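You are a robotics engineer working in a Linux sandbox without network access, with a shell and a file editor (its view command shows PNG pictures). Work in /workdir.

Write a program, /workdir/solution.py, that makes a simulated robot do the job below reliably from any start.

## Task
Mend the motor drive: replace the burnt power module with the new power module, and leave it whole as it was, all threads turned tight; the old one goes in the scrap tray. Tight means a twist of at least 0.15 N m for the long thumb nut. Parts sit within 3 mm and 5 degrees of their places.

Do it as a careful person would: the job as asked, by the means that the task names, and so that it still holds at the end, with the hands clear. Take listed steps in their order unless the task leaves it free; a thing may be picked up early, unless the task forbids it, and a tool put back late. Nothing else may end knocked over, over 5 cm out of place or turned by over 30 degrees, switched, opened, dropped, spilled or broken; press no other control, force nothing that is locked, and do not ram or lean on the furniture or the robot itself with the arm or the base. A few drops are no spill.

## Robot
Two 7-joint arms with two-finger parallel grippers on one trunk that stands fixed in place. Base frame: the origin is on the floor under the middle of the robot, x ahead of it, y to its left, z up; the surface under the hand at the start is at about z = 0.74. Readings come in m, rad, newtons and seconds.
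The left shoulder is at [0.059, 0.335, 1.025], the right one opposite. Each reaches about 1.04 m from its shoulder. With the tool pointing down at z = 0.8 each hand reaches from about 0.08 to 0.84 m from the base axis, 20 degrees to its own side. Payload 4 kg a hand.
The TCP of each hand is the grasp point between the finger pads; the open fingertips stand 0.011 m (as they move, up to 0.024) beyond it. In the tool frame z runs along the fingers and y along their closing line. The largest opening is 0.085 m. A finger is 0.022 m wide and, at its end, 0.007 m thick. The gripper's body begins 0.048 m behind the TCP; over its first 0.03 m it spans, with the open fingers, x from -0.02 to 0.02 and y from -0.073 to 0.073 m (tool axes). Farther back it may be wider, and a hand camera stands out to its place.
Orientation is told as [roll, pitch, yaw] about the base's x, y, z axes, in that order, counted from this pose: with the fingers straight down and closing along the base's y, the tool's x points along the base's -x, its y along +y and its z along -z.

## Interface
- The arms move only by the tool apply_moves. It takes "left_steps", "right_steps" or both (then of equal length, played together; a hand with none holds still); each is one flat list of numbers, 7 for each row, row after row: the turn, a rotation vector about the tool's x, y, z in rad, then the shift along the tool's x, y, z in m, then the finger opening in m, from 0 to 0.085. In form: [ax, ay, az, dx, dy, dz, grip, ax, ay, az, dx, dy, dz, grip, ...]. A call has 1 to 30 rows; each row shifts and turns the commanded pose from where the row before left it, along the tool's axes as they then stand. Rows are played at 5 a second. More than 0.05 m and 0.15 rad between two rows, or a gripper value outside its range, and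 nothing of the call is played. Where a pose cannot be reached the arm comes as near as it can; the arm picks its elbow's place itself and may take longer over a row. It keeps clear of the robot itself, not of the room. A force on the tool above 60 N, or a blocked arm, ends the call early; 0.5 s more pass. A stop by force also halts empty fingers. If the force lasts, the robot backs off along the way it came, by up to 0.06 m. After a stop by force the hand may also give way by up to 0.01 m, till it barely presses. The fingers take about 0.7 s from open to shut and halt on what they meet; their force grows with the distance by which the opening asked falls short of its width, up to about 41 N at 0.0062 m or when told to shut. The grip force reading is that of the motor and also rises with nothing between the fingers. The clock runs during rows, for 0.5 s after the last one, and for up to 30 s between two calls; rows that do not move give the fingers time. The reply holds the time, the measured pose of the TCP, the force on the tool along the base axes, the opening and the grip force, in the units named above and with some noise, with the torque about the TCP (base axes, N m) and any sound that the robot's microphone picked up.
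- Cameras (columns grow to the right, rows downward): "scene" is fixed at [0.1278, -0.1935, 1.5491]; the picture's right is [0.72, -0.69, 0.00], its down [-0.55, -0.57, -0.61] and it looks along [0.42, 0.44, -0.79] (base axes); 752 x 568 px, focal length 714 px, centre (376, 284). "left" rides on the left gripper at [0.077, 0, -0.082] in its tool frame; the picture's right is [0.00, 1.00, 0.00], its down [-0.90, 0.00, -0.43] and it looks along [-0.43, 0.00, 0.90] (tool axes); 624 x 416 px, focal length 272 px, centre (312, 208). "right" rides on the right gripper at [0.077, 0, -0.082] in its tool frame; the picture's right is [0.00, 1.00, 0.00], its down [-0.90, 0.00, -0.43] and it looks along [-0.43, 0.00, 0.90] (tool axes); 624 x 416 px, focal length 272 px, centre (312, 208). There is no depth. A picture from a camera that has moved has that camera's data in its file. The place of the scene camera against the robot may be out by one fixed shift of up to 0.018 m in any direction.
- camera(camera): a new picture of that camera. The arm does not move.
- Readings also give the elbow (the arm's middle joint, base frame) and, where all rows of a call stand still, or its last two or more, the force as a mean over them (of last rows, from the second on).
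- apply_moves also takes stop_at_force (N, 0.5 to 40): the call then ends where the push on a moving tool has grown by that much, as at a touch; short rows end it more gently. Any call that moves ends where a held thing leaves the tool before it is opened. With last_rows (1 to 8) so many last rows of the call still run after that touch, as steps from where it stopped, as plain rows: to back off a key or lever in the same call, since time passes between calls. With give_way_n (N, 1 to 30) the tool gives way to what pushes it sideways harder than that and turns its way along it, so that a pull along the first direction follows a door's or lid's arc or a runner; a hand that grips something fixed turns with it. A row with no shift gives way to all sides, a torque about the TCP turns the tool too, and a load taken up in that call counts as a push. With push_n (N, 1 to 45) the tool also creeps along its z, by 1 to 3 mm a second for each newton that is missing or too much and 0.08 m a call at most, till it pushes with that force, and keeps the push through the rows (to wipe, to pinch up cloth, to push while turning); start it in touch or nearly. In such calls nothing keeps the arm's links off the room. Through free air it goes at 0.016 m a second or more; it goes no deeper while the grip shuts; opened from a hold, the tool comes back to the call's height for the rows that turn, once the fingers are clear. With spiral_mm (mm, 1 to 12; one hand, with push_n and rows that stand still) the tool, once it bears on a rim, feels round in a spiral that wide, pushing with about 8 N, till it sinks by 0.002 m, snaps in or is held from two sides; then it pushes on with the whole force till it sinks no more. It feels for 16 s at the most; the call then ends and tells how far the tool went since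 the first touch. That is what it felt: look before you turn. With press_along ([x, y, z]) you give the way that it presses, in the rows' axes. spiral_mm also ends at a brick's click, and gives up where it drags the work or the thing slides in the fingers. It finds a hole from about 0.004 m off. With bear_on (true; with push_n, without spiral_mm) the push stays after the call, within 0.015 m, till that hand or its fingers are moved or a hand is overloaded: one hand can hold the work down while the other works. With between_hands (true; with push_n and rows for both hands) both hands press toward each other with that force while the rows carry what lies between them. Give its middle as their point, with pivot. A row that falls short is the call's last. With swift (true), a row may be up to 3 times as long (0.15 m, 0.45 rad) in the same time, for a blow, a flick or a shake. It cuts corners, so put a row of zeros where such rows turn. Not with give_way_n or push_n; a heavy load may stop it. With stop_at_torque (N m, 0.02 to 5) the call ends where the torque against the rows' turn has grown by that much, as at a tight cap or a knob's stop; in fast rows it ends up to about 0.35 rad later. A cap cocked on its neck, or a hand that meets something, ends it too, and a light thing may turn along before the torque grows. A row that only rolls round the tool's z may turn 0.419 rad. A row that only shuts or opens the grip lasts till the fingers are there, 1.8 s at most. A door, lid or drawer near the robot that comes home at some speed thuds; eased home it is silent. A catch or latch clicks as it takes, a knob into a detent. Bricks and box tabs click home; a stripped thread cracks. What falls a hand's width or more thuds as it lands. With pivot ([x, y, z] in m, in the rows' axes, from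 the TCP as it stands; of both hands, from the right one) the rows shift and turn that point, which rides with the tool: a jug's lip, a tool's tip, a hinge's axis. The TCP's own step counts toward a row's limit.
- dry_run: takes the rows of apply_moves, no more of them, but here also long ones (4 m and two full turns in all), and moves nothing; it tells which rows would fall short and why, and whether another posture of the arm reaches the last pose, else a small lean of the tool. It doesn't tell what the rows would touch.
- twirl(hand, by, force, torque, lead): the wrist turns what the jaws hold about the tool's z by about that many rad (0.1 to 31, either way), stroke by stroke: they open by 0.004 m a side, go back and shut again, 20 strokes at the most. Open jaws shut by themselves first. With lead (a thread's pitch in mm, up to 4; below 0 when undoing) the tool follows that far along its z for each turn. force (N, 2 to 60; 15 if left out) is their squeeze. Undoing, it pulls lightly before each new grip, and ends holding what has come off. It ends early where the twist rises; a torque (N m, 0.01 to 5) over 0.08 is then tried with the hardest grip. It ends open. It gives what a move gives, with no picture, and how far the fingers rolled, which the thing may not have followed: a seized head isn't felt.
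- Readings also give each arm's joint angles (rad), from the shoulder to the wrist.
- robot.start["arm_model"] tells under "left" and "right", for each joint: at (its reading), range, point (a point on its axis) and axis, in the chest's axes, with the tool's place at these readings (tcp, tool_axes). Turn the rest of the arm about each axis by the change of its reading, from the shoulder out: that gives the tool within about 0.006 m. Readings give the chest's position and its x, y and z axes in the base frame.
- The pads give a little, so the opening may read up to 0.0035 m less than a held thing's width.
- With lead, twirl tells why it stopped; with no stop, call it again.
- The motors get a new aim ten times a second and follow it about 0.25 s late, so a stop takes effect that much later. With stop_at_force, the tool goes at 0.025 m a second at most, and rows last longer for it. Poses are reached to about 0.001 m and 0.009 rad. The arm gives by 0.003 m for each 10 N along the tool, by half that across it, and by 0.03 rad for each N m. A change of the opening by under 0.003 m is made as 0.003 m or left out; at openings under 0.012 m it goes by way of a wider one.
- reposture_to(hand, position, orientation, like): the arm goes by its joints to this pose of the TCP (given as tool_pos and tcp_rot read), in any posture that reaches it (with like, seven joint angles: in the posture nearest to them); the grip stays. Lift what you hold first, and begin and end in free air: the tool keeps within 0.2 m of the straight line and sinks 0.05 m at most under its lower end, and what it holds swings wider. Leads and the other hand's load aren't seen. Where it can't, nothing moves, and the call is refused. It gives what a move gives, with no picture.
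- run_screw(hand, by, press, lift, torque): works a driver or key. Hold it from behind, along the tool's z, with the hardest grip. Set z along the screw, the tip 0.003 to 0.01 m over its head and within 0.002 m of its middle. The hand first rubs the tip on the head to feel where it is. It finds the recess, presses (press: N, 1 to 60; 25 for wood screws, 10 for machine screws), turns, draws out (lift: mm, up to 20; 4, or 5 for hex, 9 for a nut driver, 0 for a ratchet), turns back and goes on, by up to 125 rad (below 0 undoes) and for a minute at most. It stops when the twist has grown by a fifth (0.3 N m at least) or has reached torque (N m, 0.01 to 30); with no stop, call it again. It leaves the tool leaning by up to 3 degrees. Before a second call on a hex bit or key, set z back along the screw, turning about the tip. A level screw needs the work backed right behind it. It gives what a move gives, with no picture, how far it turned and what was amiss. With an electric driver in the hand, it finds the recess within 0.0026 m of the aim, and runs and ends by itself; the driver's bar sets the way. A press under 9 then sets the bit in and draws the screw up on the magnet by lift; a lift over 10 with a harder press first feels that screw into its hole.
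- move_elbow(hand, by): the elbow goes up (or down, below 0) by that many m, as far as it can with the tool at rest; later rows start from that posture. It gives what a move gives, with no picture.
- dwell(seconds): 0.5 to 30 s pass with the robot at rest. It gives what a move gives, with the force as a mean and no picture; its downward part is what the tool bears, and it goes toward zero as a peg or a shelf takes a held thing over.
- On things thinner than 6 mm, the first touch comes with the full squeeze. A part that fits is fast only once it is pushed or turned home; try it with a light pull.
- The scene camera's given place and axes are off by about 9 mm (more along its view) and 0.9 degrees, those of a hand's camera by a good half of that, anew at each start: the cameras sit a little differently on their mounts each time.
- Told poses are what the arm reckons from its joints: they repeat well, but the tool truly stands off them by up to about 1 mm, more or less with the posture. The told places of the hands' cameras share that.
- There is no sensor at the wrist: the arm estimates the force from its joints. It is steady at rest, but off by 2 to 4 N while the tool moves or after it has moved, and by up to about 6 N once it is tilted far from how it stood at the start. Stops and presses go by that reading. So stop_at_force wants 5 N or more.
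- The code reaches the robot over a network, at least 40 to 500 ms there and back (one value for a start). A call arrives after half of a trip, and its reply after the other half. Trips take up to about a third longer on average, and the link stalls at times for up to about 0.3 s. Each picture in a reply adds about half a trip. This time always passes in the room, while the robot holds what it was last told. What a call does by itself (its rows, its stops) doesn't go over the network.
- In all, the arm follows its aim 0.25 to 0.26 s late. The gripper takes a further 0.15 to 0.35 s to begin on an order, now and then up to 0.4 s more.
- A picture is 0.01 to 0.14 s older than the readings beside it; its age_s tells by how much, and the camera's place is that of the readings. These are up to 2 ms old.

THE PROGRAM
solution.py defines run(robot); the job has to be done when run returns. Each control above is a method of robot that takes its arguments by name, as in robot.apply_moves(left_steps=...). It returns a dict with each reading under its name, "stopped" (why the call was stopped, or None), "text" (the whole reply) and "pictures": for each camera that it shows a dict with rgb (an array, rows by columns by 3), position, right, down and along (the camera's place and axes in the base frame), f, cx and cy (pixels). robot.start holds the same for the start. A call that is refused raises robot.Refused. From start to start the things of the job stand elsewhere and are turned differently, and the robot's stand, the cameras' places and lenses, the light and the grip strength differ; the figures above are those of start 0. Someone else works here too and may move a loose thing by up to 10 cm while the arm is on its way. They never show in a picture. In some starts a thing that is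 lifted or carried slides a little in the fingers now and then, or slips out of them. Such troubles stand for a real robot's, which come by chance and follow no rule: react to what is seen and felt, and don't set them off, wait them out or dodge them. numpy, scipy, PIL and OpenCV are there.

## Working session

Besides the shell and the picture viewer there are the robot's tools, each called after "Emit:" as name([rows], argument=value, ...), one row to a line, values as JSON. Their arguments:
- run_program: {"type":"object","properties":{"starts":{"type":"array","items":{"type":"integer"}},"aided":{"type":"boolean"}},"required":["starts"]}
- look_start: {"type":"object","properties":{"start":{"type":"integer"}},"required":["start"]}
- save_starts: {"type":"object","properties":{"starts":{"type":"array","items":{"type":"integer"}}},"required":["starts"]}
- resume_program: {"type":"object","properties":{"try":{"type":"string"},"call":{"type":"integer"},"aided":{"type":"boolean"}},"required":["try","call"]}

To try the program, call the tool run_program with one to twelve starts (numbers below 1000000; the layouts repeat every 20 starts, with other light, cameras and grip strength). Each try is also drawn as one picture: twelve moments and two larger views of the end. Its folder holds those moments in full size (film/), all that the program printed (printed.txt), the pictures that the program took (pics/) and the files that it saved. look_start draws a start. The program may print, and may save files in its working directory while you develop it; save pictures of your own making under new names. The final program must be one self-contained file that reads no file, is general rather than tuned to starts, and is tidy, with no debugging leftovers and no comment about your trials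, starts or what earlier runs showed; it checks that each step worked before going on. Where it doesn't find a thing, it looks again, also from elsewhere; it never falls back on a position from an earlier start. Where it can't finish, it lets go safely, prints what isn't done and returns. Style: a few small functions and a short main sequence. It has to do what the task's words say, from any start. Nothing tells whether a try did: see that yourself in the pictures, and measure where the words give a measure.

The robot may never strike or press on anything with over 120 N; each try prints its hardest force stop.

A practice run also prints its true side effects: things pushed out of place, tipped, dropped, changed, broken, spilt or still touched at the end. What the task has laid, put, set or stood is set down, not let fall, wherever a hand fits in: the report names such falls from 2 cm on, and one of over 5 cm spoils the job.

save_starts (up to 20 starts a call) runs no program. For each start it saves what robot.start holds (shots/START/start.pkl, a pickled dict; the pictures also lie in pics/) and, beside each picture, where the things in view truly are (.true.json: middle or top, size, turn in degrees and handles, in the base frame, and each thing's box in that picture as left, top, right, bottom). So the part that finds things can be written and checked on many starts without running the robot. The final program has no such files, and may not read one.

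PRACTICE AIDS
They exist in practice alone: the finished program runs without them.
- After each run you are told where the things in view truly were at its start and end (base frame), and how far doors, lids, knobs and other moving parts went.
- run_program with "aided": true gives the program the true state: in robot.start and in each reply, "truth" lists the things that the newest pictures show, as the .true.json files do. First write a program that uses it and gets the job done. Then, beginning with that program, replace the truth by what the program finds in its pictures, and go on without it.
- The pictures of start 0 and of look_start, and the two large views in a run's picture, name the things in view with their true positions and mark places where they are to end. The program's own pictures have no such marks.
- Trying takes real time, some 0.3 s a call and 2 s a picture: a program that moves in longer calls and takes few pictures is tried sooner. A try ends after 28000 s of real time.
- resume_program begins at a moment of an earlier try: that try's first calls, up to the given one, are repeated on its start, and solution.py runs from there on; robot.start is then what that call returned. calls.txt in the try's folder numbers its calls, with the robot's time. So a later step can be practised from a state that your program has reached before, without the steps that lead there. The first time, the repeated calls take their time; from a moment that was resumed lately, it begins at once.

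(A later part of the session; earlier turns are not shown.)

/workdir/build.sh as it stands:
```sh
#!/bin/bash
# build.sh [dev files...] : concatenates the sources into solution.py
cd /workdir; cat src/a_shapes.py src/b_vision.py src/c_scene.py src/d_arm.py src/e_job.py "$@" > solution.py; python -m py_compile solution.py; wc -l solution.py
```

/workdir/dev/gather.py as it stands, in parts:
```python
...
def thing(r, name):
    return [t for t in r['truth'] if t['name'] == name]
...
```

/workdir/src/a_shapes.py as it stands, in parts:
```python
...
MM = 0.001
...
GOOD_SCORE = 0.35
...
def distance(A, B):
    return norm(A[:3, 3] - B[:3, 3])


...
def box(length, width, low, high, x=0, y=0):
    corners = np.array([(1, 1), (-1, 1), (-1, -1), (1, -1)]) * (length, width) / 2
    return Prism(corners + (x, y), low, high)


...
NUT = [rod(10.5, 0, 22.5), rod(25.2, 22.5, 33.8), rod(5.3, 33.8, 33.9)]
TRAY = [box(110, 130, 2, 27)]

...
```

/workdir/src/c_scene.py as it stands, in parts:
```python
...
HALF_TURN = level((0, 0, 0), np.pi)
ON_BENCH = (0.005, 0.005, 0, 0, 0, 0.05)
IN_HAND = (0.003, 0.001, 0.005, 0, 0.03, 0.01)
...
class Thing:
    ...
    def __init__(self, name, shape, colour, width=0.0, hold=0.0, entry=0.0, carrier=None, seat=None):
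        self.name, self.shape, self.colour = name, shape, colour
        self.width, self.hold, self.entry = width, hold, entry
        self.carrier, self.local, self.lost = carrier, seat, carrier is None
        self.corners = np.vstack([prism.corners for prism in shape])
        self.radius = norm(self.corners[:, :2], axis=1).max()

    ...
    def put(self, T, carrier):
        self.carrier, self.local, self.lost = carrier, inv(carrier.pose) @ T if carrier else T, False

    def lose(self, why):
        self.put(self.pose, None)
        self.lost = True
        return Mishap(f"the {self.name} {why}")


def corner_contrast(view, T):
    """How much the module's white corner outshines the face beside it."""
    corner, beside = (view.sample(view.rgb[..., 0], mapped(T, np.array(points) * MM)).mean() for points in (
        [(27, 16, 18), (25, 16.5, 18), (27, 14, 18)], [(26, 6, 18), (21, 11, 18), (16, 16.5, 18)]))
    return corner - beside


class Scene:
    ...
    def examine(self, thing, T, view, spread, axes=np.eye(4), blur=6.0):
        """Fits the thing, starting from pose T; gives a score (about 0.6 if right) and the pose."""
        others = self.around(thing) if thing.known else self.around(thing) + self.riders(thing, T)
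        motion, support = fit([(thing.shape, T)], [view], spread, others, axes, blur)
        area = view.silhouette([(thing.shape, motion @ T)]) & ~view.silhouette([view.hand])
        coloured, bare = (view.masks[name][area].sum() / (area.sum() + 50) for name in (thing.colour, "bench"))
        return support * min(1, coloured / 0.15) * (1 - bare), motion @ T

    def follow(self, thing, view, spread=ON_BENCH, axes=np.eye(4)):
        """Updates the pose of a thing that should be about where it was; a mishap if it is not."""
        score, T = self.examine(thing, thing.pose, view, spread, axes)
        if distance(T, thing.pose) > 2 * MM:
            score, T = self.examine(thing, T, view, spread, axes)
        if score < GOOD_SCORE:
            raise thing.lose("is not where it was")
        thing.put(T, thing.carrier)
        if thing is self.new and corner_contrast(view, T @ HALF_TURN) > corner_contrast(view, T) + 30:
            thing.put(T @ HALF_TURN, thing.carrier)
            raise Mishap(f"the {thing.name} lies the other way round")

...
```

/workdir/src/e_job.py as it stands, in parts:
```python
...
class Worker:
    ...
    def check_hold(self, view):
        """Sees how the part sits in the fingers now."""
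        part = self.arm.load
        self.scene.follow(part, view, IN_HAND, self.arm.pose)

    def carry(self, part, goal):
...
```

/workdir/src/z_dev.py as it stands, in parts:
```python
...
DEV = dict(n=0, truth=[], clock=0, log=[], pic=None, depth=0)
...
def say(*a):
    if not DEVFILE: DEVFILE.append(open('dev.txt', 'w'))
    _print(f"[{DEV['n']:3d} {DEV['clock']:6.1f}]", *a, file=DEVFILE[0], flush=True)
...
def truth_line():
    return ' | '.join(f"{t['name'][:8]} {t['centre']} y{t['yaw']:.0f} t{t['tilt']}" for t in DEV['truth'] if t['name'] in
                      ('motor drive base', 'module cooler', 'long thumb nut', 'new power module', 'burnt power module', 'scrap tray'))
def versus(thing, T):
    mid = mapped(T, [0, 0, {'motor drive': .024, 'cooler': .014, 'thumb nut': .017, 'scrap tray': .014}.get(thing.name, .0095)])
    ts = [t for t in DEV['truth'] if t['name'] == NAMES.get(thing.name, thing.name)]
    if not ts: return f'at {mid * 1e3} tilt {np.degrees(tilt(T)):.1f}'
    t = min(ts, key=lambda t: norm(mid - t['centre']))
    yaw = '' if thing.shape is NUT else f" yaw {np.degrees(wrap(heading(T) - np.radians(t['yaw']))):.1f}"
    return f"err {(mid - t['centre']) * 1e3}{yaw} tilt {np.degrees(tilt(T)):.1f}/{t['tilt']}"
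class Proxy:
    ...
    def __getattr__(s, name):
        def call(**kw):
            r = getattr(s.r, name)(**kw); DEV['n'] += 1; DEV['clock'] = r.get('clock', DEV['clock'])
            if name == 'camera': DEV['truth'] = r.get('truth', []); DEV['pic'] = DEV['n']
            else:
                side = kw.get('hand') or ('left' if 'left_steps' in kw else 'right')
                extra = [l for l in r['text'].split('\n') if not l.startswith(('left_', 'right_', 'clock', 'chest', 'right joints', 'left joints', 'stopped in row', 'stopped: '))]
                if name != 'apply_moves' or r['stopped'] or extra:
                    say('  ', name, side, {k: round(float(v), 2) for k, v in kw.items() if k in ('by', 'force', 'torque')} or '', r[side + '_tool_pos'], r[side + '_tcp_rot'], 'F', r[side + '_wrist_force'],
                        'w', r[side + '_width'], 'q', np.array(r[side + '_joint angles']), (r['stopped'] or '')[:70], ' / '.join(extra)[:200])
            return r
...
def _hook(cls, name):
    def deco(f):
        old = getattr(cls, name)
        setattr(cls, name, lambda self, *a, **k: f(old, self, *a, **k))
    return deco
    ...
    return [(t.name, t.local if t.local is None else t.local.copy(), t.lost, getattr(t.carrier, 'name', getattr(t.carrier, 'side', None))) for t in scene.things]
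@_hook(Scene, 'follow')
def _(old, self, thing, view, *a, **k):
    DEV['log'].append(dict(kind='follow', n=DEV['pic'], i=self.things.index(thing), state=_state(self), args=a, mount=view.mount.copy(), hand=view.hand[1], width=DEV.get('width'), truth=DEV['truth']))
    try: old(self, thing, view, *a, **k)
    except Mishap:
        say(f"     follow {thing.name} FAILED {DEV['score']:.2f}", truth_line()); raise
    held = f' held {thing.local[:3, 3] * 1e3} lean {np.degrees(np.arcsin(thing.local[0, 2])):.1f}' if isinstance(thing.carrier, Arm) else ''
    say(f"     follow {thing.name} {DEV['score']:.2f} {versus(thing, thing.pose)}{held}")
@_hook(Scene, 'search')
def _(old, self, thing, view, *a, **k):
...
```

```bash
cd /workdir && cat dev/mock.py && tail -30 tmp/mock/dev.txt | cut -c1-260 && ls tmp/mock/pics | tail -5; cat shots/0/pics/000_scene.true.json | head -80
```

```text
"""Crude kinematic stand-in for the robot, to catch slips of logic."""
import sys,os,pickle,json,glob; sys.path[:0]=['/workdir']
import solution as S
from solution import pose,level,mapped,inv,norm,np,cv2,Rotation,turn_of,heading,wrap,raised,tilt
LENS=pose([-.077,0,.082]); LENS[:3,:3]=Rotation.from_matrix(np.diag([-1,1,-1])@np.array([[0,1,0],[-.9,0,-.435],[-.435,0,.9]]).T).as_matrix()
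COL={'motor drive base':[(235,235,235),(40,120,60),(225,225,215),(40,100,55)]+[(230,230,230)]*4+[(70,170,120)]*2+[(190,150,40),(170,170,170)]*2,
 'new power module':[(30,95,200),(240,240,240),(45,45,50)],'burnt power module':[(75,48,36),(190,180,150),(45,45,50)],'module cooler':[(45,45,52),(15,15,18),(90,110,120),(90,110,120)],
 'long thumb nut':[(200,45,40),(235,70,60),(30,5,5)],'scrap tray':[(190,45,40)]}
class Body:
    def __init__(s,name,shape,T,w=0): s.name,s.shape,s.T,s.w,s.turns=name,shape,T,w,None; s.c=np.vstack([p.corners for p in shape])
class Mock:
    class Refused(Exception): pass
    def __init__(s,n,events=None):
        st=pickle.load(open(f'/workdir/shots/{n}/start.pkl','rb')); T={}; s.events=events or {}; s.rng=np.random.default_rng(n); s.lifts=0
        for f in glob.glob(f'/workdir/shots/{n}/pics/*.true.json'):
            j=json.load(open(f)); j=j if isinstance(j,list) else j['things']
            for t in j: T.setdefault(t['name'],t)
        P=lambda n: level([*T[n]['centre'][:2],.74],np.radians(T[n]['yaw'])); D=P('motor drive base')
        s.drive=Body('motor drive base',S.BOARD,D); s.tray=Body('scrap tray',[S.box(110,130,0,4)],P('scrap tray')); s.tray.shape=S.TRAY
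        s.parts=[Body('new power module',S.MODULE,P('new power module'),.037),Body('burnt power module',S.MODULE,D@S.SOCKET,.037),Body('module cooler',S.COOLER,D@S.COOLER_SEAT,.044)]+[Body('long thumb nut',S.NUT,D@x,.025) for x in S.STUDS]
        for b in s.parts[3:]: b.turns=39.
        s.H={a:pose(st[a+'_tool_pos']) for a in('left','right')}; s.w=dict(left=.085,right=.085); s.held=dict(left=None,right=None); s.clock=0; s.n=0
        s.err={a:pose(s.rng.normal(0,.003,3),s.rng.normal(0,.005,3)) for a in s.H}; s.q7={a:0 for a in s.H}
        s.start=s.reply(); s.start['pictures']={a:s.picture(a) for a in s.H}
    def truth(s): return [dict(name=b.name,centre=mapped(b.T,[0,0,b.c[:,2].max()/2]).round(3).tolist(),yaw=round(np.degrees(heading(b.T))),tilt=round(np.degrees(tilt(b.T)))) for b in [s.drive,s.tray]+s.parts]
    def reply(s,stopped=None,text=''):
        r=dict(clock=s.clock,stopped=stopped,text=text,truth=s.truth())
        for a,H in s.H.items():
            g=1 if a=='left' else -1; d=H[:2,3]-[.06,.335*g]; q7=wrap(np.pi-g*(heading(H)-np.arctan2(d[1],d[0])))
            r.update({a+'_tool_pos':H[:3,3].round(4).tolist(),a+'_tcp_rot':Rotation.from_matrix(H[:3,:3]).as_euler('xyz').round(3).tolist(),a+'_width':s.w[a],a+'_wrist_force':[0,0,0],a+'_gripper_force':40 if s.held[a] else 0,a+'_joint angles':[0]*6+[q7]})
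        return r
    def picture(s,a):
        C=s.H[a]@LENS; R=C@s.err[a]; K=2; im=np.full((416*K,624*K,3),(110,145,178),np.uint8); zb=np.full(im.shape[:2],9.,np.float32)
        px=lambda L:(np.array([312,208])+272*L[:,:2]/np.maximum(L[:,2:],.01))*K-.5
        hand=[S.box(22,7,t,t+38,y=g*(s.w[a]*500+3.5)) for t in [2500*(s.w[a]-.011)**2-24.3] for g in(1,-1)]+[S.box(30,30,25,60,y=g*(s.w[a]*500+22)) for g in (1,-1)]
        for shape,T,cols in [(b.shape if b is not s.tray else [S.box(110,130,0,4)]+[S.box(3,130,4,27,x=x) for x in(-53.5,53.5)]+[S.box(110,3,4,27,y=y) for y in(-63.5,63.5)],b.T,COL[b.name]*5) for b in [s.drive,s.tray]+s.parts]+[(hand,s.H[a],[(25,25,28)]*4)]:
            M=inv(R)@T
            for p,col in zip(shape,cols):
                L=mapped(M,p.corners); n=len(L)//2
                if L[:,2].min()<.012: continue
                faces=[[i,(i+1)%n,(i+1)%n+n,i+n] for i in range(n)]+[list(range(n)),list(range(n,2*n))]
                for f,N in zip(faces,p.normals):
                    Nc=M[:3,:3]@N; d=Nc@L[f[0]]
                    if d>=0: continue
                    P=px(L[f]); lo=np.maximum(P.min(0).astype(int)-1,0); hi=np.minimum(P.max(0).astype(int)+2,im.shape[1::-1])
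                    if (hi<=lo).any(): continue
                    yy,xx=np.mgrid[lo[1]:hi[1],lo[0]:hi[0]]; m=np.ones(xx.shape,bool); sg=np.sign(cv2.contourArea(np.float32(P),True))
                    for A,B in zip(P,np.roll(P,-1,0)): m&=sg*((B[0]-A[0])*(yy-A[1])-(B[1]-A[1])*(xx-A[0]))>=0
                    z=d/(Nc[0]*((xx+.5)/K-312)/272+Nc[1]*((yy+.5)/K-208)/272+Nc[2]+1e-12); m&=(z<zb[yy,xx])&(z>0)
                    zb[yy[m],xx[m]]=z[m]; im[yy[m],xx[m]]=np.array(col)*(.5+.5*max(0,(T[:3,:3]@N)[2]))
        im=cv2.resize(im,None,fx=1/K,fy=1/K,interpolation=cv2.INTER_AREA); im=np.clip(im+s.rng.normal(0,2,im.shape),0,255).astype(np.uint8)
        return dict(rgb=im,position=C[:3,3],right=C[:3,0],down=C[:3,1],along=C[:3,2],f=272,cx=312,cy=208)
    def camera(s,camera):
        s.n+=1; p=s.picture(camera); cv2.imwrite(f'pics/{s.n:03d}_{camera}.png',p['rgb'][...,::-1]); return dict(stopped=None,text='',truth=s.truth(),pictures={camera:p})
    def floor(s,b):
        L=inv(s.drive.T)@b.T; Lt=inv(s.tray.T)@b.T; r=norm(L[:2,3])
        if abs(Lt[0,3])<.05 and abs(Lt[1,3])<.06: return .744
        if abs(L[0,3])>.08 or abs(L[1,3])>.048: return .74
        if b.w==.025: return .7838 if norm(abs(L[:2,3])-[.044,0])<.0012 else .788
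        if b.w==.044: return .7736 if r<.0012 else .788
        return .7547 if r<.0012 and L[0,0]>.999 else .7588
    def grip(s,a,g):
        H=s.H[a]
        if s.held[a] and g>s.w[a]+.002:
            b=s.held[a][0]; s.held[a]=None; low=mapped(b.T,b.c)[:,2].min(); fall=low-s.floor(b)
            if fall>.003: S.say('MOCK fall',b.name,fall)
            if b.turns is None: b.T=raised(b.T,-fall); s.settle(b)
            if b.w==.025 and abs(s.floor(b)-.7838)<1e-5 and b.turns is None: b.turns=0.
        if not s.held[a]:
            for b in s.parts:
                P=mapped(inv(H)@b.T,S.points_of([(b.shape,np.eye(4))])); P=P[(abs(P[:,0])<.011)&(P[:,2]>-.022)&(P[:,2]<.015)]
                if len(P) and abs(P[:,1]).max()<s.w[a]/2+.001 and np.ptp(P[:,1])>g:
                    b.T=H@pose([0,-(P[:,1].max()+P[:,1].min())/2,0])@inv(H)@b.T; s.held[a]=(b,inv(H)@b.T,b.T[2,3]); s.w[a]=np.ptp(P[:,1]); return
            s.w[a]=g
    def settle(s,b):
        ups=[np.array(u,float) for u in [(0,0,1),(0,0,-1),(1,0,0),(-1,0,0),(0,1,0),(0,-1,0)]]; up=b.T[2,:3]
        if b.w==.025: r=S.unit(up*[1,1,0]+1e-9); ups=ups[:2]+[r*.949+[0,0,.316]]
        u=max(ups,key=lambda u:u@up); ax=np.cross(b.T[:3,:3]@u,[0,0,1]); ang=np.arcsin(min(1,norm(ax)))
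        if ang>.15: S.say('MOCK topples',b.name,np.degrees(ang))
        c=mapped(b.T,b.c.mean(0)); b.T=pose(c,S.unit(ax)*ang)@pose(-c)@b.T; b.T=raised(b.T,s.floor(b)-mapped(b.T,b.c)[:,2].min())
    def apply_moves(s,left_steps=None,right_steps=None,stop_at_force=None,**kw):
        s.n+=1; a='left' if left_steps else 'right'; rows=np.reshape(left_steps or right_steps,(-1,7)); F=np.array([-1,1,-1]); assert len(rows)<=30
        for r in rows:
            assert norm(r[:3])<=.15 and norm(r[3:6])<=.05 and 0<=r[6]<=.085,r
            s.grip(a,r[6]); s.clock+=.2; s.H[a]=s.H[a]@pose(r[3:6]*F,r[:3]*F); g=1 if a=='left' else -1
            if norm(mapped(s.H[a],[0,0,.309])-[.06,.335*g,1.025])>.735: return s.reply(None,'out of reach')
            if abs(s.reply()[a+'_joint angles'][6])>3.0 and s.n>4: S.say('MOCK wrist limit')
            low=S.points_of([(S.hand_shape(s.w[a])[1::3],s.H[a])])[:,2].min()+.001
            if low<.74: S.say('MOCK fingers in bench',low)
            if s.held[a]:
                b,L,z0=s.held[a]; b.T=s.H[a]@L; d=s.floor(b)-mapped(b.T,b.c)[:,2].min()
                if b.turns is not None and b.T[2,3]>z0+.003:
                    assert b.turns<=0,'lifting the drive'; b.turns=None
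                if d>1e-4 and r[5]>0 and b.turns is None:
                    s.H[a]=raised(s.H[a],d); b.T=s.H[a]@L
                    if not stop_at_force: S.say('MOCK hard contact',b.name,d)
                    return s.reply('force')
                if z0 and b.T[2,3]>z0+.012:
                    s.held[a]=(b,L,0) if 0 else (b,L,None); s.lifts+=1; ev=s.events.get(s.lifts)
                    if ev: return ev(s,a,b) or s.reply()
        return s.reply()
    def twirl(s,hand,by,force,torque,lead):
        s.n+=1; s.clock+=60; H=s.H[hand]; b=min(s.parts[3:],key=lambda b:norm(b.T[:2,3]-H[:2,3])); assert norm(b.T[:2,3]-H[:2,3])<.002 and b.turns is not None
        new=np.clip(b.turns+by,0,39); d=new-b.turns; b.turns=new; b.T=raised(b.T,-d*.0008/6.283); s.H[hand]=raised(H,-d*.0008/6.283)@level((0,0,0),s.rng.uniform(-1,1)); s.w[hand]=.0376; s.held[hand]=None; stop=None
        if new==0: s.grip(hand,0); s.H[hand]=raised(s.H[hand],.005); b.T=raised(b.T,.005); b.turns=None; stop='it has come off its thread and is still held'
        if new==39: stop='the twist at the wrist rose to the torque asked for'
        return s.reply(stop,f'fingers rolled: {d:.3f}')
    def reposture_to(s,hand,position,orientation,like=None):
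        s.n+=1; s.H[hand]=pose(position,Rotation.from_euler('xyz',orientation).as_rotvec()); return s.reply()
def drop(turn,shift):
    def ev(s,a,b):
        s.held[a]=None; s.w[a]=0; b.T=pose(b.T[:3,3]+[*shift,0],(0,0,s.rng.uniform(-3,3)))@pose(turn=turn); s.settle(b); S.say('MOCK drop',b.name); return s.reply('a held thing left the tool')
    return ev
def slide(dz):
    def ev(s,a,b): s.held[a]=(b,raised(s.held[a][1],-dz),None)
    return ev
if __name__=='__main__':
    os.makedirs('/workdir/tmp/mock/pics',exist_ok=True); os.chdir('/workdir/tmp/mock'); os.system('rm -f pics/*')
    m=Mock(int(sys.argv[1]),eval(sys.argv[2]) if len(sys.argv)>2 else None); S.run(m); print(S.truth_line(),[b.turns for b in m.parts[3:]])
[123  433.4] PRINT Traceback (most recent call last):
  File "/workdir/solution.py", line 870, in run
    try: _run(Proxy(robot))
         ~~~~^^^^^^^^^^^^^^
  File "/workdir/solution.py", line 796, in run
    worker.let_go()
    ~~~~~~~~~~~~~^^
  File "/workdir/solution.py", line 744, in let_go
    self.place(self.arm.load, None, self.spot_for(self.arm.load))
    ~~~~~~~~~~^^^^^^^^^^^^^^^^^^^^^^^^^^^^^^^^^^^^^^^^^^^^^^^^^^^
  File "/workdir/solution.py", line 655, in place
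    self.carry(part, target.pose @ seat if target else seat)
    ~~~~~~~~~~^^^^^^^^^^^^^^^^^^^^^^^^^^^^^^^^^^^^^^^^^^^^^^
  File "/workdir/solution.py", line 633, in carry
    self.check_hold(self.look())
    ~~~~~~~~~~~~~~~^^^^^^^^^^^^^
  File "/workdir/solution.py", line 628, in check_hold
    self.scene.follow(part, view, IN_HAND, self.arm.pose)
    ~~~~~~~~~~~~~~~~~^^^^^^^^^^^^^^^^^^^^^^^^^^^^^^^^^^^^
  File "/workdir/solution.py", line 838, in <lambda>
    setattr(cls, name, lambda self, *a, **k: f(old, self, *a, **k))
                                             ~^^^^^^^^^^^^^^^^^^^^
  File "/workdir/solution.py", line 848, in _
    try: old(self, thing, view, *a, **k)
         ~~~^^^^^^^^^^^^^^^^^^^^^^^^^^^^
  File "/workdir/solution.py", line 385, in follow
    raise thing.lose("is not where it was")
solution.Mishap: the burnt power module is not where it was

[123  433.4] END cpu 29.594784841
119_left.png
120_left.png
121_left.png
122_left.png
123_left.png
{"time_s": 0.0, "things": [{"name": "motor drive base", "centre": [0.484, 0.062, 0.764], "size": [0.16, 0.096, 0.048], "yaw": -72.0, "tilt": 0, "foot_top_z": [0.74, 0.788], "box": [370, 344, 517, 461]}, {"name": "new power module", "centre": [0.51, -0.106, 0.749], "size": [0.058, 0.037, 0.019], "yaw": -88.0, "tilt": 0, "foot_top_z": [0.74, 0.759], "box": [535, 448, 596, 507]}, {"name": "module cooler", "centre": [0.484, 0.062, 0.788], "size": [0.112, 0.044, 0.028], "yaw": -72.0, "tilt": 0, "foot_top_z": [0.773, 0.802], "box": [397, 355, 495, 423]}, {"name": "long thumb nut", "centre": [0.47, 0.104, 0.796], "size": [0.025, 0.025, 0.034], "yaw": -72.0, "tilt": 0, "foot_top_z": [0.779, 0.813], "box": [404, 349, 425, 376]}, {"name": "long thumb nut", "centre": [0.497, 0.02, 0.796], "size": [0.025, 0.025, 0.034], "yaw":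 -72.0, "tilt": 0, "foot_top_z": [0.779, 0.813], "box": [470, 379, 493, 406]}, {"name": "burnt power module", "centre": [0.484, 0.062, 0.764], "size": [0.058, 0.037, 0.019], "yaw": -72.0, "tilt": 0, "foot_top_z": [0.755, 0.774], "box": [417, 394, 461, 416]}, {"name": "scrap", "top": [0.484, 0.276, 0.744], "size": [0.104, 0.124], "yaw": -66.0}, {"name": "scrap tray", "centre": [0.484, 0.276, 0.754], "size": [0.11, 0.13, 0.028], "yaw": -66.0, "tilt": 0, "foot_top_z": [0.74, 0.768], "box": [274, 248, 383, 349]}, {"name": "yellow patch plug", "centre": [0.623, -0.288, 0.746], "size": [0.012, 0.012, 0.046], "yaw": -90.0, "tilt": 90, "foot_top_z": [0.74, 0.752], "box": [738, 519, 752, 547]}, {"name": "yellow patch lead", "centre": [0.513, -0.312, 0.743], "corners": [[0.454, -0.295, 0.742], [0.457, -0.333, 0.742], [0.592, -0.336, 0.746], [0.592, -0.288, 0.746]], "top_z": 0.746, "box": [720, 543, 742, 568]}, {"name": "yellow patch plug", "centre": [0.623, -0.336, 0.746], "size": [0.012, 0.012, 0.046], "yaw": -90.0, "tilt": 90, "foot_top_z": [0.74, 0.752]}, {"name": "radio module", "centre": [0.58, 0.475, 0.749], "size": [0.016, 0.024, 0.019], "yaw": -90.0, "tilt": 0, "foot_top_z": [0.74, 0.759], "box": [283, 181, 302, 199]}, {"name": "red patch plug", "centre": [0.623, -0.392, 0.746], "size": [0.012, 0.012, 0.046], "yaw": -90.0, "tilt": 90, "foot_top_z": [0.74, 0.752]}, {"name": "clip-in fan", "centre": [0.65, 0.465, 0.749], "size": [0.036, 0.036, 0.019], "yaw": -90.0, "tilt": 0, "foot_top_z": [0.74, 0.759], "box": [314, 163, 346, 185]}, {"name": "red patch lead", "centre": [0.514, -0.416, 0.743], "corners": [[0.454, -0.398, 0.742], [0.457, -0.435, 0.742], [0.592, -0.44, 0.746], [0.592, -0.392, 0.746]], "top_z": 0.746}, {"name": "four-pole plug", "centre": [0.575, 0.535, 0.751],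 "size": [0.012, 0.022, 0.022], "yaw": -90.0, "tilt": 0, "foot_top_z": [0.74, 0.762], "box": [258, 162, 274, 181]}]}
```

View /workdir/start0/pics/000_scene.png

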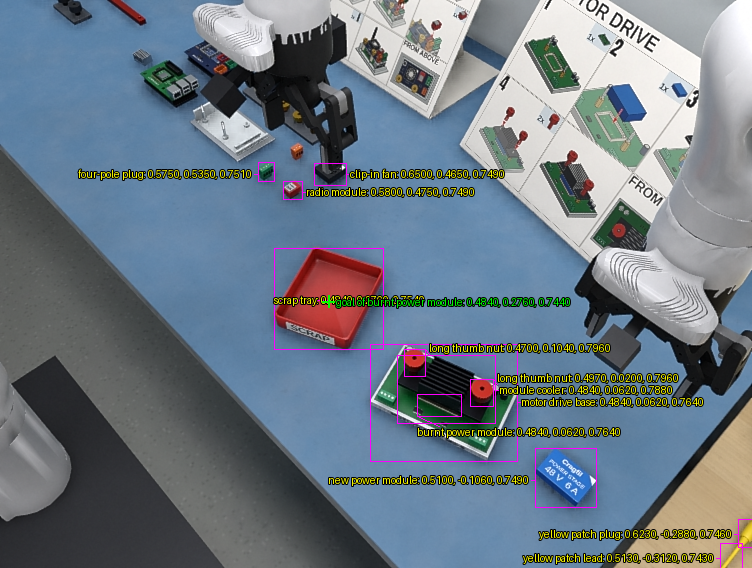

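```bash
cd /workdir && python - <<'E'
import re
def sub(f,a,b,c=1):
    s=open(f).read(); assert s.count(a)>=1,(f,a); open(f,'w').write(s.replace(a,b))
sub('src/a_shapes.py',"TRAY = [box(110, 130, 2, 27)]","""TRAY = [box(110, 130, 2, 4), *[box(3, 130, 4, 27.5, x=x) for x in (-53.5, 53.5)],
        *[box(110, 3, 4, 27.5, y=y) for y in (-63.5, 63.5)]]""")
sub('src/c_scene.py','''    def follow(self, thing, view, spread=ON_BENCH, axes=np.eye(4)):
        """Updates the pose of a thing that should be about where it was; a mishap if it is not."""
        score, T = self.examine(thing, thing.pose, view, spread, axes)
        if distance(T, thing.pose) > 2 * MM:
            score, T = self.examine(thing, T, view, spread, axes)
        if score < GOOD_SCORE:
            raise thing.lose("is not where it was")
        thing.put(T, thing.carrier)
        if thing is self.new and corner_contrast(view, T @ HALF_TURN) > corner_contrast(view, T) + 30:
''','''    def refit(self, thing, view, spread=ON_BENCH, axes=np.eye(4)):
        """Updates the pose of a thing, and tells whether it is about where it was."""
        score, T = self.examine(thing, thing.pose, view, spread, axes)
        if distance(T, thing.pose) > 2 * MM:
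            score, T = self.examine(thing, T, view, spread, axes)
        if score > GOOD_SCORE:
            thing.put(T, thing.carrier)
        return score > GOOD_SCORE

    def follow(self, thing, view, spread=ON_BENCH):
        if not self.refit(thing, view, spread):
            raise thing.lose("is not where it was")
        T = thing.pose
        if thing is self.new and corner_contrast(view, T @ HALF_TURN) > corner_contrast(view, T) + 30:
''')
sub('src/e_job.py','''        part = self.arm.load
        self.scene.follow(part, view, IN_HAND, self.arm.pose)
''','''        self.scene.refit(self.arm.load, view, IN_HAND, self.arm.pose)
''')
sub('src/z_dev.py','''@_hook(Scene, 'follow')''','''@_hook(Scene, 'refit')''')
sub('src/z_dev.py','''    try: old(self, thing, view, *a, **k)
    except Mishap:
        say(f"     follow {thing.name} FAILED {DEV['score']:.2f}", truth_line()); raise
''','''    if not old(self, thing, view, *a, **k):
        say(f"     follow {thing.name} FAILED {DEV['score']:.2f}", truth_line()); return False
''')
sub('src/z_dev.py','''{versus(thing, thing.pose)}{held}")
''','''{versus(thing, thing.pose)}{held}"); return True
''')
sub('src/z_dev.py',"if not l.startswith(","if l and not l.startswith(")
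E
./build.sh src/z_dev.py && time python dev/mock.py 0 && cut -c1-200 tmp/mock/dev.txt | grep -v "follow motor drive" | tail -130
```

```text
876 solution.py
motor dr [0.484, 0.062, 0.764] y-72 t0 | scrap tr [0.484, 0.276, 0.742] y-66 t0 | new powe [0.484, 0.062, 0.764] y-72 t0 | burnt po [0.484, 0.276, 0.753] y114 t0 | module c [0.484, 0.062, 0.787] y-72 t0 | long thu [0.47, 0.104, 0.796] y-27 t0 | long thu [0.498, 0.02, 0.796] y-85 t0 [np.float64(39.0), np.float64(39.0)]
[  0    0.0]      search motor drive True 0.63 1.8s err [-3.9 -3.3 -2. ] yaw 0.0 tilt 0.0/0
[  0    0.0]      search scrap tray False 0.00 0.0s motor dr [0.484, 0.062, 0.764] y-72 t0 | scrap tr [0.484, 0.276, 0.742] y-66 t0 | new powe [0.51, -0.106, 0.749] y-88 t0 | burnt po [0.484, 0.062, 0
[  0    0.0]      search new power module True 0.62 0.5s err [-4.5 -2.9  0.5] yaw 0.3 tilt 0.0/0
[  1    0.0]    reposture_to right  [0.42, -0.48, 1.0] [0.0, 0.0, 2.759] F [0, 0, 0] w 0.085 q [0. 0. 0. 0. 0. 0. 0.]  
[  1    0.0]      search scrap tray True 0.54 1.3s err [ 0.1 -0.2 10. ] yaw -179.9 tilt 0.0/0
[  2    0.0]    reposture_to left  [0.42, 0.48, 1.0] [0.0, 0.0, -2.759] F [0, 0, 0] w 0.085 q [0. 0. 0. 0. 0. 0. 0.]  
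[  2    0.0] STEP <lambda> ['right']
[ 12   13.8]      mount [ 4.   2.3 -0.5] [-0.3 -0.2  0.1]
[ 12   13.8] done motor dr [0.484, 0.062, 0.764] y-72 t0 | scrap tr [0.484, 0.276, 0.742] y-66 t0 | new powe [0.51, -0.106, 0.749] y-88 t0 | burnt po [0.484, 0.062, 0.764] y-72 t0 | module c [0.484, 0
[ 12   13.8] STEP <lambda> ['left']
[ 13   13.8]    reposture_to right  [0.42, -0.48, 1.0] [0.0, 0.0, 2.759] F [0, 0, 0] w 0.085 q [0. 0. 0. 0. 0. 0. 0.]  
[ 23   29.2]      mount [ 0.3 -1.2  3.6] [ 0.  -0.1 -0.1]
[ 23   29.2] done motor dr [0.484, 0.062, 0.764] y-72 t0 | scrap tr [0.484, 0.276, 0.742] y-66 t0 | new powe [0.51, -0.106, 0.749] y-88 t0 | burnt po [0.484, 0.062, 0.764] y-72 t0 | module c [0.484, 0
[ 23   29.2] STEP set_aside ['thumb nut']
[ 32   93.0]    twirl left {'by': -16.0, 'force': 20.0, 'torque': 0.6} [0.4704, 0.1039, 0.827] [-0.0, -0.0, 2.498] F [0, 0, 0] w 0.0376 q [0.  0.  0.  0.  0.  0.  0.1]  fingers rolled: -16.000
[ 35  153.4]    twirl left {'by': -16.0, 'force': 20.0, 'torque': 0.6} [0.4703, 0.1039, 0.827] [0.0, -0.0, 1.974] F [0, 0, 0] w 0.0376 q [0.  0.  0.  0.  0.  0.  0.7]  fingers rolled: -16.000
[ 38  213.8]    twirl left {'by': -16.0, 'force': 20.0, 'torque': 0.6} [0.4703, 0.1039, 0.8309] [-0.0, -0.0, 1.329] F [0, 0, 0] w 0.025193614541961694 q [0.  0.  0.  0.  0.  0.  1.3] it has come off i
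[ 40  214.4]      follow thumb nut 0.63 err [ 0.3 -0.1 -1.6] tilt 0.2/0 held [  0.    0.1 -43.9] lean -0.2
[ 42  216.0]      follow thumb nut 0.64 err [ 0.  -0.1 -2.2] tilt 0.1/0 held [ -0.1   0.1 -43.9] lean -0.1
[ 44  216.8]      follow thumb nut 0.64 err [-0.  0. -2.] tilt 0.0/0 held [ -0.1   0.1 -43.9] lean -0.1
[ 45  218.4]    apply_moves left  [0.365, 0.0252, 0.7821] [0.0, 0.002, 1.888] F [0, 0, 0] w 0.025193614541961694 q [0.  0.  0.  0.  0.  0.  0.5] force 
[ 46  218.4]      follow thumb nut 0.64 err [-0.   0.  -1.8] tilt 0.0/0 held [ -0.1   0.1 -43.9] lean -0.1
[ 49  219.0]      follow thumb nut 0.64 err [ 0.   0.  -1.7] tilt 0.1/0
[ 49  219.0] done motor dr [0.484, 0.062, 0.764] y-72 t0 | scrap tr [0.484, 0.276, 0.742] y-66 t0 | new powe [0.51, -0.106, 0.749] y-88 t0 | burnt po [0.484, 0.062, 0.764] y-72 t0 | module c [0.484, 0
[ 49  219.0] STEP set_aside ['thumb nut']
[ 59  283.2]    twirl left {'by': -16.0, 'force': 20.0, 'torque': 0.6} [0.4976, 0.0202, 0.827] [-0.0, -0.0, 2.057] F [0, 0, 0] w 0.0376 q [0.  0.  0.  0.  0.  0.  0.5]  fingers rolled: -16.000
[ 62  343.6]    twirl left {'by': -16.0, 'force': 20.0, 'torque': 0.6} [0.4976, 0.0202, 0.827] [-0.0, -0.0, 1.875] F [0, 0, 0] w 0.0376 q [0.  0.  0.  0.  0.  0.  0.6]  fingers rolled: -16.000
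[ 65  404.0]    twirl left {'by': -16.0, 'force': 20.0, 'torque': 0.6} [0.4976, 0.0202, 0.8309] [-0.0, -0.0, 2.329] F [0, 0, 0] w 0.025187780650143494 q [0.  0.  0.  0.  0.  0.  0.2] it has come off i
[ 67  404.6]      follow thumb nut 0.63 err [-0.4  0.1 -1.6] tilt 0.1/0 held [ -0.    0.1 -43.9] lean -0.1
[ 69  406.2]      follow thumb nut 0.58 err [-0.   0.  -2.2] tilt 0.0/0 held [  0.    0.1 -43.9] lean -0.1
[ 71  407.0]      follow thumb nut 0.64 err [ 0. -0. -2.] tilt 0.0/0 held [  0.    0.1 -43.9] lean -0.1
[ 72  408.6]    apply_moves left  [0.395, -0.0599, 0.7821] [0.0, 0.003, 1.888] F [0, 0, 0] w 0.025187780650143494 q [0.  0.  0.  0.  0.  0.  0.4] force 
[ 73  408.6]      follow thumb nut 0.64 err [ 0.  -0.  -1.8] tilt 0.0/0 held [  0.    0.1 -43.9] lean -0.2
[ 76  409.2]      follow thumb nut 0.63 err [ 0.  -0.  -1.6] tilt 0.1/0
[ 76  409.2] done motor dr [0.484, 0.062, 0.764] y-72 t0 | scrap tr [0.484, 0.276, 0.742] y-66 t0 | new powe [0.51, -0.106, 0.749] y-88 t0 | burnt po [0.484, 0.062, 0.764] y-72 t0 | module c [0.484, 0
[ 76  409.2] STEP set_aside ['cooler']
[ 88  414.2]      follow cooler 0.60 err [-0.1  0.1 -1.9] yaw 0.2 tilt 0.0/0 held [  0.    0.1 -25.9] lean -0.0
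[ 90  416.6]      follow cooler 0.59 err [-0.  0. -1.] yaw 0.2 tilt 0.0/0 held [  0.    0.1 -25.9] lean -0.1
[ 92  417.2]      follow cooler 0.59 err [-0. -0. -1.] yaw 0.2 tilt 0.0/0 held [  0.    0.1 -25.9] lean -0.0
[ 93  419.8]    apply_moves left  [0.2951, 0.14, 0.7641] [-0.0, 0.001, 1.888] F [0, 0, 0] w 0.044069032686228624 q [0.  0.  0.  0.  0.  0.  0.6] force 
[ 94  419.8]      follow cooler 0.59 err [-0.   0.  -1.8] yaw 0.2 tilt 0.0/0 held [  0.    0.1 -25.9] lean -0.1
[ 97  420.4]      follow cooler 0.61 err [ 0.1 -0.1 -1.9] yaw 0.2 tilt 0.1/0
[ 97  420.4] done motor dr [0.484, 0.062, 0.764] y-72 t0 | scrap tr [0.484, 0.276, 0.742] y-66 t0 | new powe [0.51, -0.106, 0.749] y-88 t0 | burnt po [0.484, 0.062, 0.764] y-72 t0 | module c [0.295, 0
[ 97  420.4] STEP install ['burnt power module', 'scrap tray', '']
[109  426.2]      follow burnt power module 0.63 err [-0.1 -0.1 -1.4] yaw 0.2 tilt 0.1/0 held [ -0.1   0.1 -26.4] lean 0.1
[111  431.2]      follow burnt power module 0.64 err [ 0.1 -0.1 -1.5] yaw 0.2 tilt 0.0/0 held [ -0.1   0.1 -26.3] lean 0.1
[111  431.2]      follow scrap tray 0.63 err [-0.1  0.2 10. ] yaw -179.8 tilt 0.0/0
[113  432.0]      follow burnt power module 0.62 err [-0.1  0.2 -1.5] yaw 0.2 tilt 0.0/0 held [ -0.1   0.1 -26.4] lean 0.1
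[113  432.0]      follow scrap tray 0.56 err [-0.1  0.3 10. ] yaw -179.8 tilt 0.0/0
[114  433.4]    apply_moves left  [0.4839, 0.2761, 0.7686] [0.0, -0.002, -1.149] F [0, 0, 0] w 0.036363184239698046 q [ 0.   0.   0.   0.   0.   0.  -2.1] force 
[115  433.4]      follow burnt power module 0.64 err [-0.1  0.2 -1.3] yaw 0.2 tilt 0.1/0 held [ -0.1   0.1 -26.4] lean 0.2
[118  434.0]      follow scrap tray 0.61 err [-0.1  0.3 10. ] yaw -179.8 tilt 0.0/0
[118  434.0]      follow burnt power module 0.66 err [-0.1  0.1 -1.3] yaw 0.2 tilt 0.2/0
[118  434.0] done motor dr [0.484, 0.062, 0.764] y-72 t0 | scrap tr [0.484, 0.276, 0.742] y-66 t0 | new powe [0.51, -0.106, 0.749] y-88 t0 | burnt po [0.484, 0.276, 0.753] y114 t0 | module c [0.295, 0
[118  434.0] STEP install ['new power module', 'motor drive', '']
[122  440.2]      follow new power module 0.64 err [-0.  -0.5  0.5] yaw 0.2 tilt 0.0/0
[124  440.8]      follow new power module 0.58 err [-0.  -0.7  0.5] yaw 0.1 tilt 0.0/0
[126  442.4]      follow new power module 0.46 err [-0.1 -0.9  0.5] yaw 0.0 tilt 0.0/0
[130  443.8]      follow new power module 0.65 err [-0.2 -0.  -1.3] yaw 0.2 tilt 0.0/0 held [  0.9   0.1 -28.3] lean 0.0
[132  445.8]      follow new power module 0.64 err [-0.1  0.1 -1.5] yaw 0.2 tilt 0.0/0 held [  0.9   0.1 -28.3] lean 0.0
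[134  446.4]      follow new power module 0.63 err [-0.   0.1 -0.8] yaw 0.1 tilt 0.0/0 held [  0.9   0.1 -28.3] lean 0.0
[135  447.8]    apply_moves left  [0.4843, 0.0613, 0.7812] [0.0, -0.0, 1.883] F [0, 0, 0] w 0.036307187629363386 q [0.  0.  0.  0.  0.  0.  0.7] force 
[136  447.8]      follow new power module 0.65 err [-0.   0.1 -1.6] yaw 0.2 tilt 0.0/0 held [  0.9   0.1 -28.3] lean 0.0
[139  448.4]      follow new power module 0.66 err [-0.   0.1 -1.7] yaw 0.1 tilt 0.1/0
[139  448.4] done motor dr [0.484, 0.062, 0.764] y-72 t0 | scrap tr [0.484, 0.276, 0.742] y-66 t0 | new powe [0.484, 0.062, 0.764] y-72 t0 | burnt po [0.484, 0.276, 0.753] y114 t0 | module c [0.295, 0
[139  448.4] STEP install ['cooler', 'motor drive', '']
[143  450.6]      follow cooler 0.58 err [ 0.2 -0.5 -0. ] yaw 0.2 tilt 0.0/0
[145  451.2]      follow cooler 0.51 err [ 0.3 -0.8 -0. ] yaw 0.2 tilt 0.0/0
[147  452.8]      follow cooler 0.37 err [ 0.1 -0.5 -0. ] yaw 0.2 tilt 0.0/0
[151  454.2]      follow cooler 0.59 err [-0.1 -0.1 -1.3] yaw 0.2 tilt 0.0/0 held [  0.4   0.1 -27.9] lean -0.0
[153  456.6]      follow cooler 0.60 err [-0.   0.1 -1.4] yaw 0.2 tilt 0.1/0 held [  0.5   0.1 -27.9] lean -0.1
[155  457.0]      follow cooler 0.60 err [-0.   0.1 -1.4] yaw 0.2 tilt 0.0/0 held [  0.5   0.1 -27.8] lean -0.1
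[156  459.4]    apply_moves left  [0.4842, 0.0617, 0.7997] [0.0, 0.002, 1.889] F [0, 0, 0] w 0.044084942692268723 q [0.  0.  0.  0.  0.  0.  0.7] force 
[157  459.4]      follow cooler 0.60 err [-0.   0.1 -1.1] yaw 0.2 tilt 0.0/0 held [  0.5   0.1 -27.8] lean -0.2
[160  460.0]      follow cooler 0.63 err [ 0.   0.  -1.2] yaw 0.1 tilt 0.1/0
[160  460.0] done motor dr [0.484, 0.062, 0.764] y-72 t0 | scrap tr [0.484, 0.276, 0.742] y-66 t0 | new powe [0.484, 0.062, 0.764] y-72 t0 | burnt po [0.484, 0.276, 0.753] y114 t0 | module c [0.484, 0
[160  460.0] STEP install ['thumb nut', 'motor drive', '']
[164  461.6]      follow thumb nut 0.66 err [ 0.3 -0.6 -0. ] tilt 0.0/0
[166  462.2]      follow thumb nut 0.63 err [ 0.3 -0.9 -0. ] tilt 0.0/0
[168  463.8]      follow thumb nut 0.60 err [ 0.4 -1.3 -0. ] tilt 0.0/0
[172  465.6]      follow thumb nut 0.64 err [ 0.1  0.1 -2. ] tilt 0.1/0 held [  1.4   0.1 -46.3] lean -0.1
[174  467.2]      follow thumb nut 0.64 err [ 0.2 -0.1 -2.2] tilt 0.0/0 held [  1.5   0.1 -46.3] lean -0.2
[176  467.6]      follow thumb nut 0.63 err [ 0.4 -0.  -2.2] tilt 0.0/0 held [  1.5   0.1 -46.4] lean -0.1
[177  469.0]    apply_moves left  [0.4709, 0.1027, 0.8283] [0.0, 0.003, 1.888] F [0, 0, 0] w 0.025188466750755152 q [0.  0.  0.  0.  0.  0.  0.7] force 
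[178  469.0]      follow thumb nut 0.61 err [ 0.3  0.  -2.1] tilt 0.0/0 held [  1.6   0.1 -46.4] lean -0.2
[181  469.6]      follow thumb nut 0.62 err [ 0.4  0.1 -2. ] tilt 0.2/0
[181  469.6] done motor dr [0.484, 0.062, 0.764] y-72 t0 | scrap tr [0.484, 0.276, 0.742] y-66 t0 | new powe [0.484, 0.062, 0.764] y-72 t0 | burnt po [0.484, 0.276, 0.753] y114 t0 | module c [0.484, 0
[181  469.6] STEP run_down ['thumb nut']
[191  533.0]    twirl left {'by': 16.0, 'force': 15.0, 'torque': 0.25} [0.4704, 0.1039, 0.825] [-0.0, -0.0, 2.717] F [0, 0, 0] w 0.0376 q [ 0.   0.   0.   0.   0.   0.  -0.1]  fingers rolled: 16.000
[194  593.4]    twirl left {'by': 16.0, 'force': 15.0, 'torque': 0.25} [0.4702, 0.1038, 0.825] [-0.0, -0.0, 3.052] F [0, 0, 0] w 0.0376 q [ 0.   0.   0.   0.   0.   0.  -0.4]  fingers rolled: 16.000
[197  653.8]    twirl left {'by': 1.0, 'force': 15.0, 'torque': 0.25} [0.4704, 0.1039, 0.825] [-0.0, -0.0, 2.52] F [0, 0, 0] w 0.0376 q [0.  0.  0.  0.  0.  0.  0.1]  fingers rolled: 1.000
[199  654.2]      follow thumb nut 0.63 err [ 0.4  0.  -2.3] tilt 0.1/0
[199  654.2] done motor dr [0.484, 0.062, 0.764] y-72 t0 | scrap tr [0.484, 0.276, 0.742] y-66 t0 | new powe [0.484, 0.062, 0.764] y-72 t0 | burnt po [0.484, 0.276, 0.753] y114 t0 | module c [0.484, 0
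[199  654.2] STEP install ['thumb nut', 'motor drive', '']
[203  656.0]      follow thumb nut 0.65 err [ 0.3 -0.6 -0. ] tilt 0.0/0
[205  656.6]      follow thumb nut 0.63 err [ 0.3 -0.9 -0. ] tilt 0.0/0
[207  658.2]      follow thumb nut 0.60 err [ 0.4 -1.4 -0. ] tilt 0.0/0
[211  660.0]      follow thumb nut 0.64 err [ 0.2  0.  -2. ] tilt 0.1/0 held [  1.4   0.1 -46.3] lean -0.1
[213  661.6]      follow thumb nut 0.62 err [-0.2  0.3 -2.2] tilt 0.0/0 held [  1.4   0.1 -46.3] lean -0.1
[215  662.0]      follow thumb nut 0.62 err [-0.4  0.2 -2.2] tilt 0.0/0 held [  1.5   0.1 -46.3] lean -0.1
[216  663.4]    apply_moves left  [0.4981, 0.0189, 0.8283] [0.0, 0.002, 1.889] F [0, 0, 0] w 0.025193798648933806 q [0.  0.  0.  0.  0.  0.  0.6] force 
[217  663.4]      follow thumb nut 0.62 err [-0.4  0.2 -2. ] tilt 0.1/0 held [  1.5   0.1 -46.3] lean -0.2
[220  664.0]      follow thumb nut 0.63 err [-0.4  0.4 -2.2] tilt 0.1/0
[220  664.0] done motor dr [0.484, 0.062, 0.764] y-72 t0 | scrap tr [0.484, 0.276, 0.742] y-66 t0 | new powe [0.484, 0.062, 0.764] y-72 t0 | burnt po [0.484, 0.276, 0.753] y114 t0 | module c [0.484, 0
[220  664.0] STEP run_down ['thumb nut']
[230  727.4]    twirl left {'by': 16.0, 'force': 15.0, 'torque': 0.25} [0.4976, 0.0202, 0.825] [0.0, -0.0, 0.914] F [0, 0, 0] w 0.0376 q [0.  0.  0.  0.  0.  0.  1.6]  fingers rolled: 16.000
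[233  787.8]    twirl left {'by': 16.0, 'force': 15.0, 'torque': 0.25} [0.4976, 0.0203, 0.825] [-0.0, -0.0, 1.629] F [0, 0, 0] w 0.0376 q [0.  0.  0.  0.  0.  0.  0.9]  fingers rolled: 16.000
[236  848.2]    twirl left {'by': 1.0, 'force': 15.0, 'torque': 0.25} [0.4976, 0.0202, 0.825] [0.0, -0.0, 1.351] F [0, 0, 0] w 0.0376 q [0.  0.  0.  0.  0.  0.  1.2]  fingers rolled: 1.000
[238  848.6]      follow thumb nut 0.64 err [-0.4  0.4 -2.4] tilt 0.1/0
[238  848.6] done motor dr [0.484, 0.062, 0.764] y-72 t0 | scrap tr [0.484, 0.276, 0.742] y-66 t0 | new powe [0.484, 0.062, 0.764] y-72 t0 | burnt po [0.484, 0.276, 0.753] y114 t0 | module c [0.484, 0
[238  848.6] STEP tighten ['thumb nut']
[248  912.6]    twirl left {'by': 12.0, 'force': 30.0, 'torque': 0.25} [0.4976, 0.0202, 0.8258] [-0.0, -0.0, 1.197] F [0, 0, 0] w 0.0376 q [0.  0.  0.  0.  0.  0.  1.3] the twist at the wrist rose to 
[248  912.6] done motor dr [0.484, 0.062, 0.764] y-72 t0 | scrap tr [0.484, 0.276, 0.742] y-66 t0 | new powe [0.484, 0.062, 0.764] y-72 t0 | burnt po [0.484, 0.276, 0.753] y114 t0 | module c [0.484, 0
[248  912.6] STEP tighten ['thumb nut']
[258  977.0]    twirl left {'by': 12.0, 'force': 30.0, 'torque': 0.25} [0.4704, 0.1039, 0.8258] [-0.0, -0.0, 1.86] F [0, 0, 0] w 0.0376 q [0.  0.  0.  0.  0.  0.  0.8] the twist at the wrist rose to t
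[258  977.0] done motor dr [0.484, 0.062, 0.764] y-72 t0 | scrap tr [0.484, 0.276, 0.742] y-66 t0 | new powe [0.484, 0.062, 0.764] y-72 t0 | burnt po [0.484, 0.276, 0.753] y114 t0 | module c [0.484, 0
[258  977.0] STEP tighten ['thumb nut']
[268 1041.0]    twirl left {'by': 12.0, 'force': 30.0, 'torque': 0.25} [0.4976, 0.0202, 0.8265] [-0.0, -0.0, 2.825] F [0, 0, 0] w 0.0376 q [ 0.   0.   0.   0.   0.   0.  -0.3] the twist at the wrist r
[268 1041.0] done motor dr [0.484, 0.062, 0.764] y-72 t0 | scrap tr [0.484, 0.276, 0.742] y-66 t0 | new powe [0.484, 0.062, 0.764] y-72 t0 | burnt po [0.484, 0.276, 0.753] y114 t0 | module c [0.484, 0
[268 1041.0] STEP tighten ['thumb nut']
[278 1105.8]    twirl left {'by': 12.0, 'force': 30.0, 'torque': 0.25} [0.4704, 0.1039, 0.8265] [-0.0, -0.0, 1.971] F [0, 0, 0] w 0.0376 q [0.  0.  0.  0.  0.  0.  0.7] the twist at the wrist rose to 
[278 1105.8] done motor dr [0.484, 0.062, 0.764] y-72 t0 | scrap tr [0.484, 0.276, 0.742] y-66 t0 | new powe [0.484, 0.062, 0.764] y-72 t0 | burnt po [0.484, 0.276, 0.753] y114 t0 | module c [0.484, 0
[281 1107.0]    reposture_to left  [0.42, 0.48, 1.0] [0.0, 0.0, -2.759] F [0, 0, 0] w 0.0376 q [0. 0. 0. 0. 0. 0. 0.]  
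[281 1107.0] END cpu 67.376144489
real	1m7.191s
user	1m6.277s
sys	0m1.243s
```

```bash
cd /workdir && python - <<'E'
def sub(f,a,b,c=1):
    s=open(f).read(); assert s.count(a)>=1,(f,a); open(f,'w').write(s.replace(a,b))
sub('src/c_scene.py',"self.corners = np.vstack([prism.corners for prism in shape])","self.corners = np.vstack([np.zeros(3), *[prism.corners for prism in shape]])")
E
./build.sh src/z_dev.py
```

```text
876 solution.py
```

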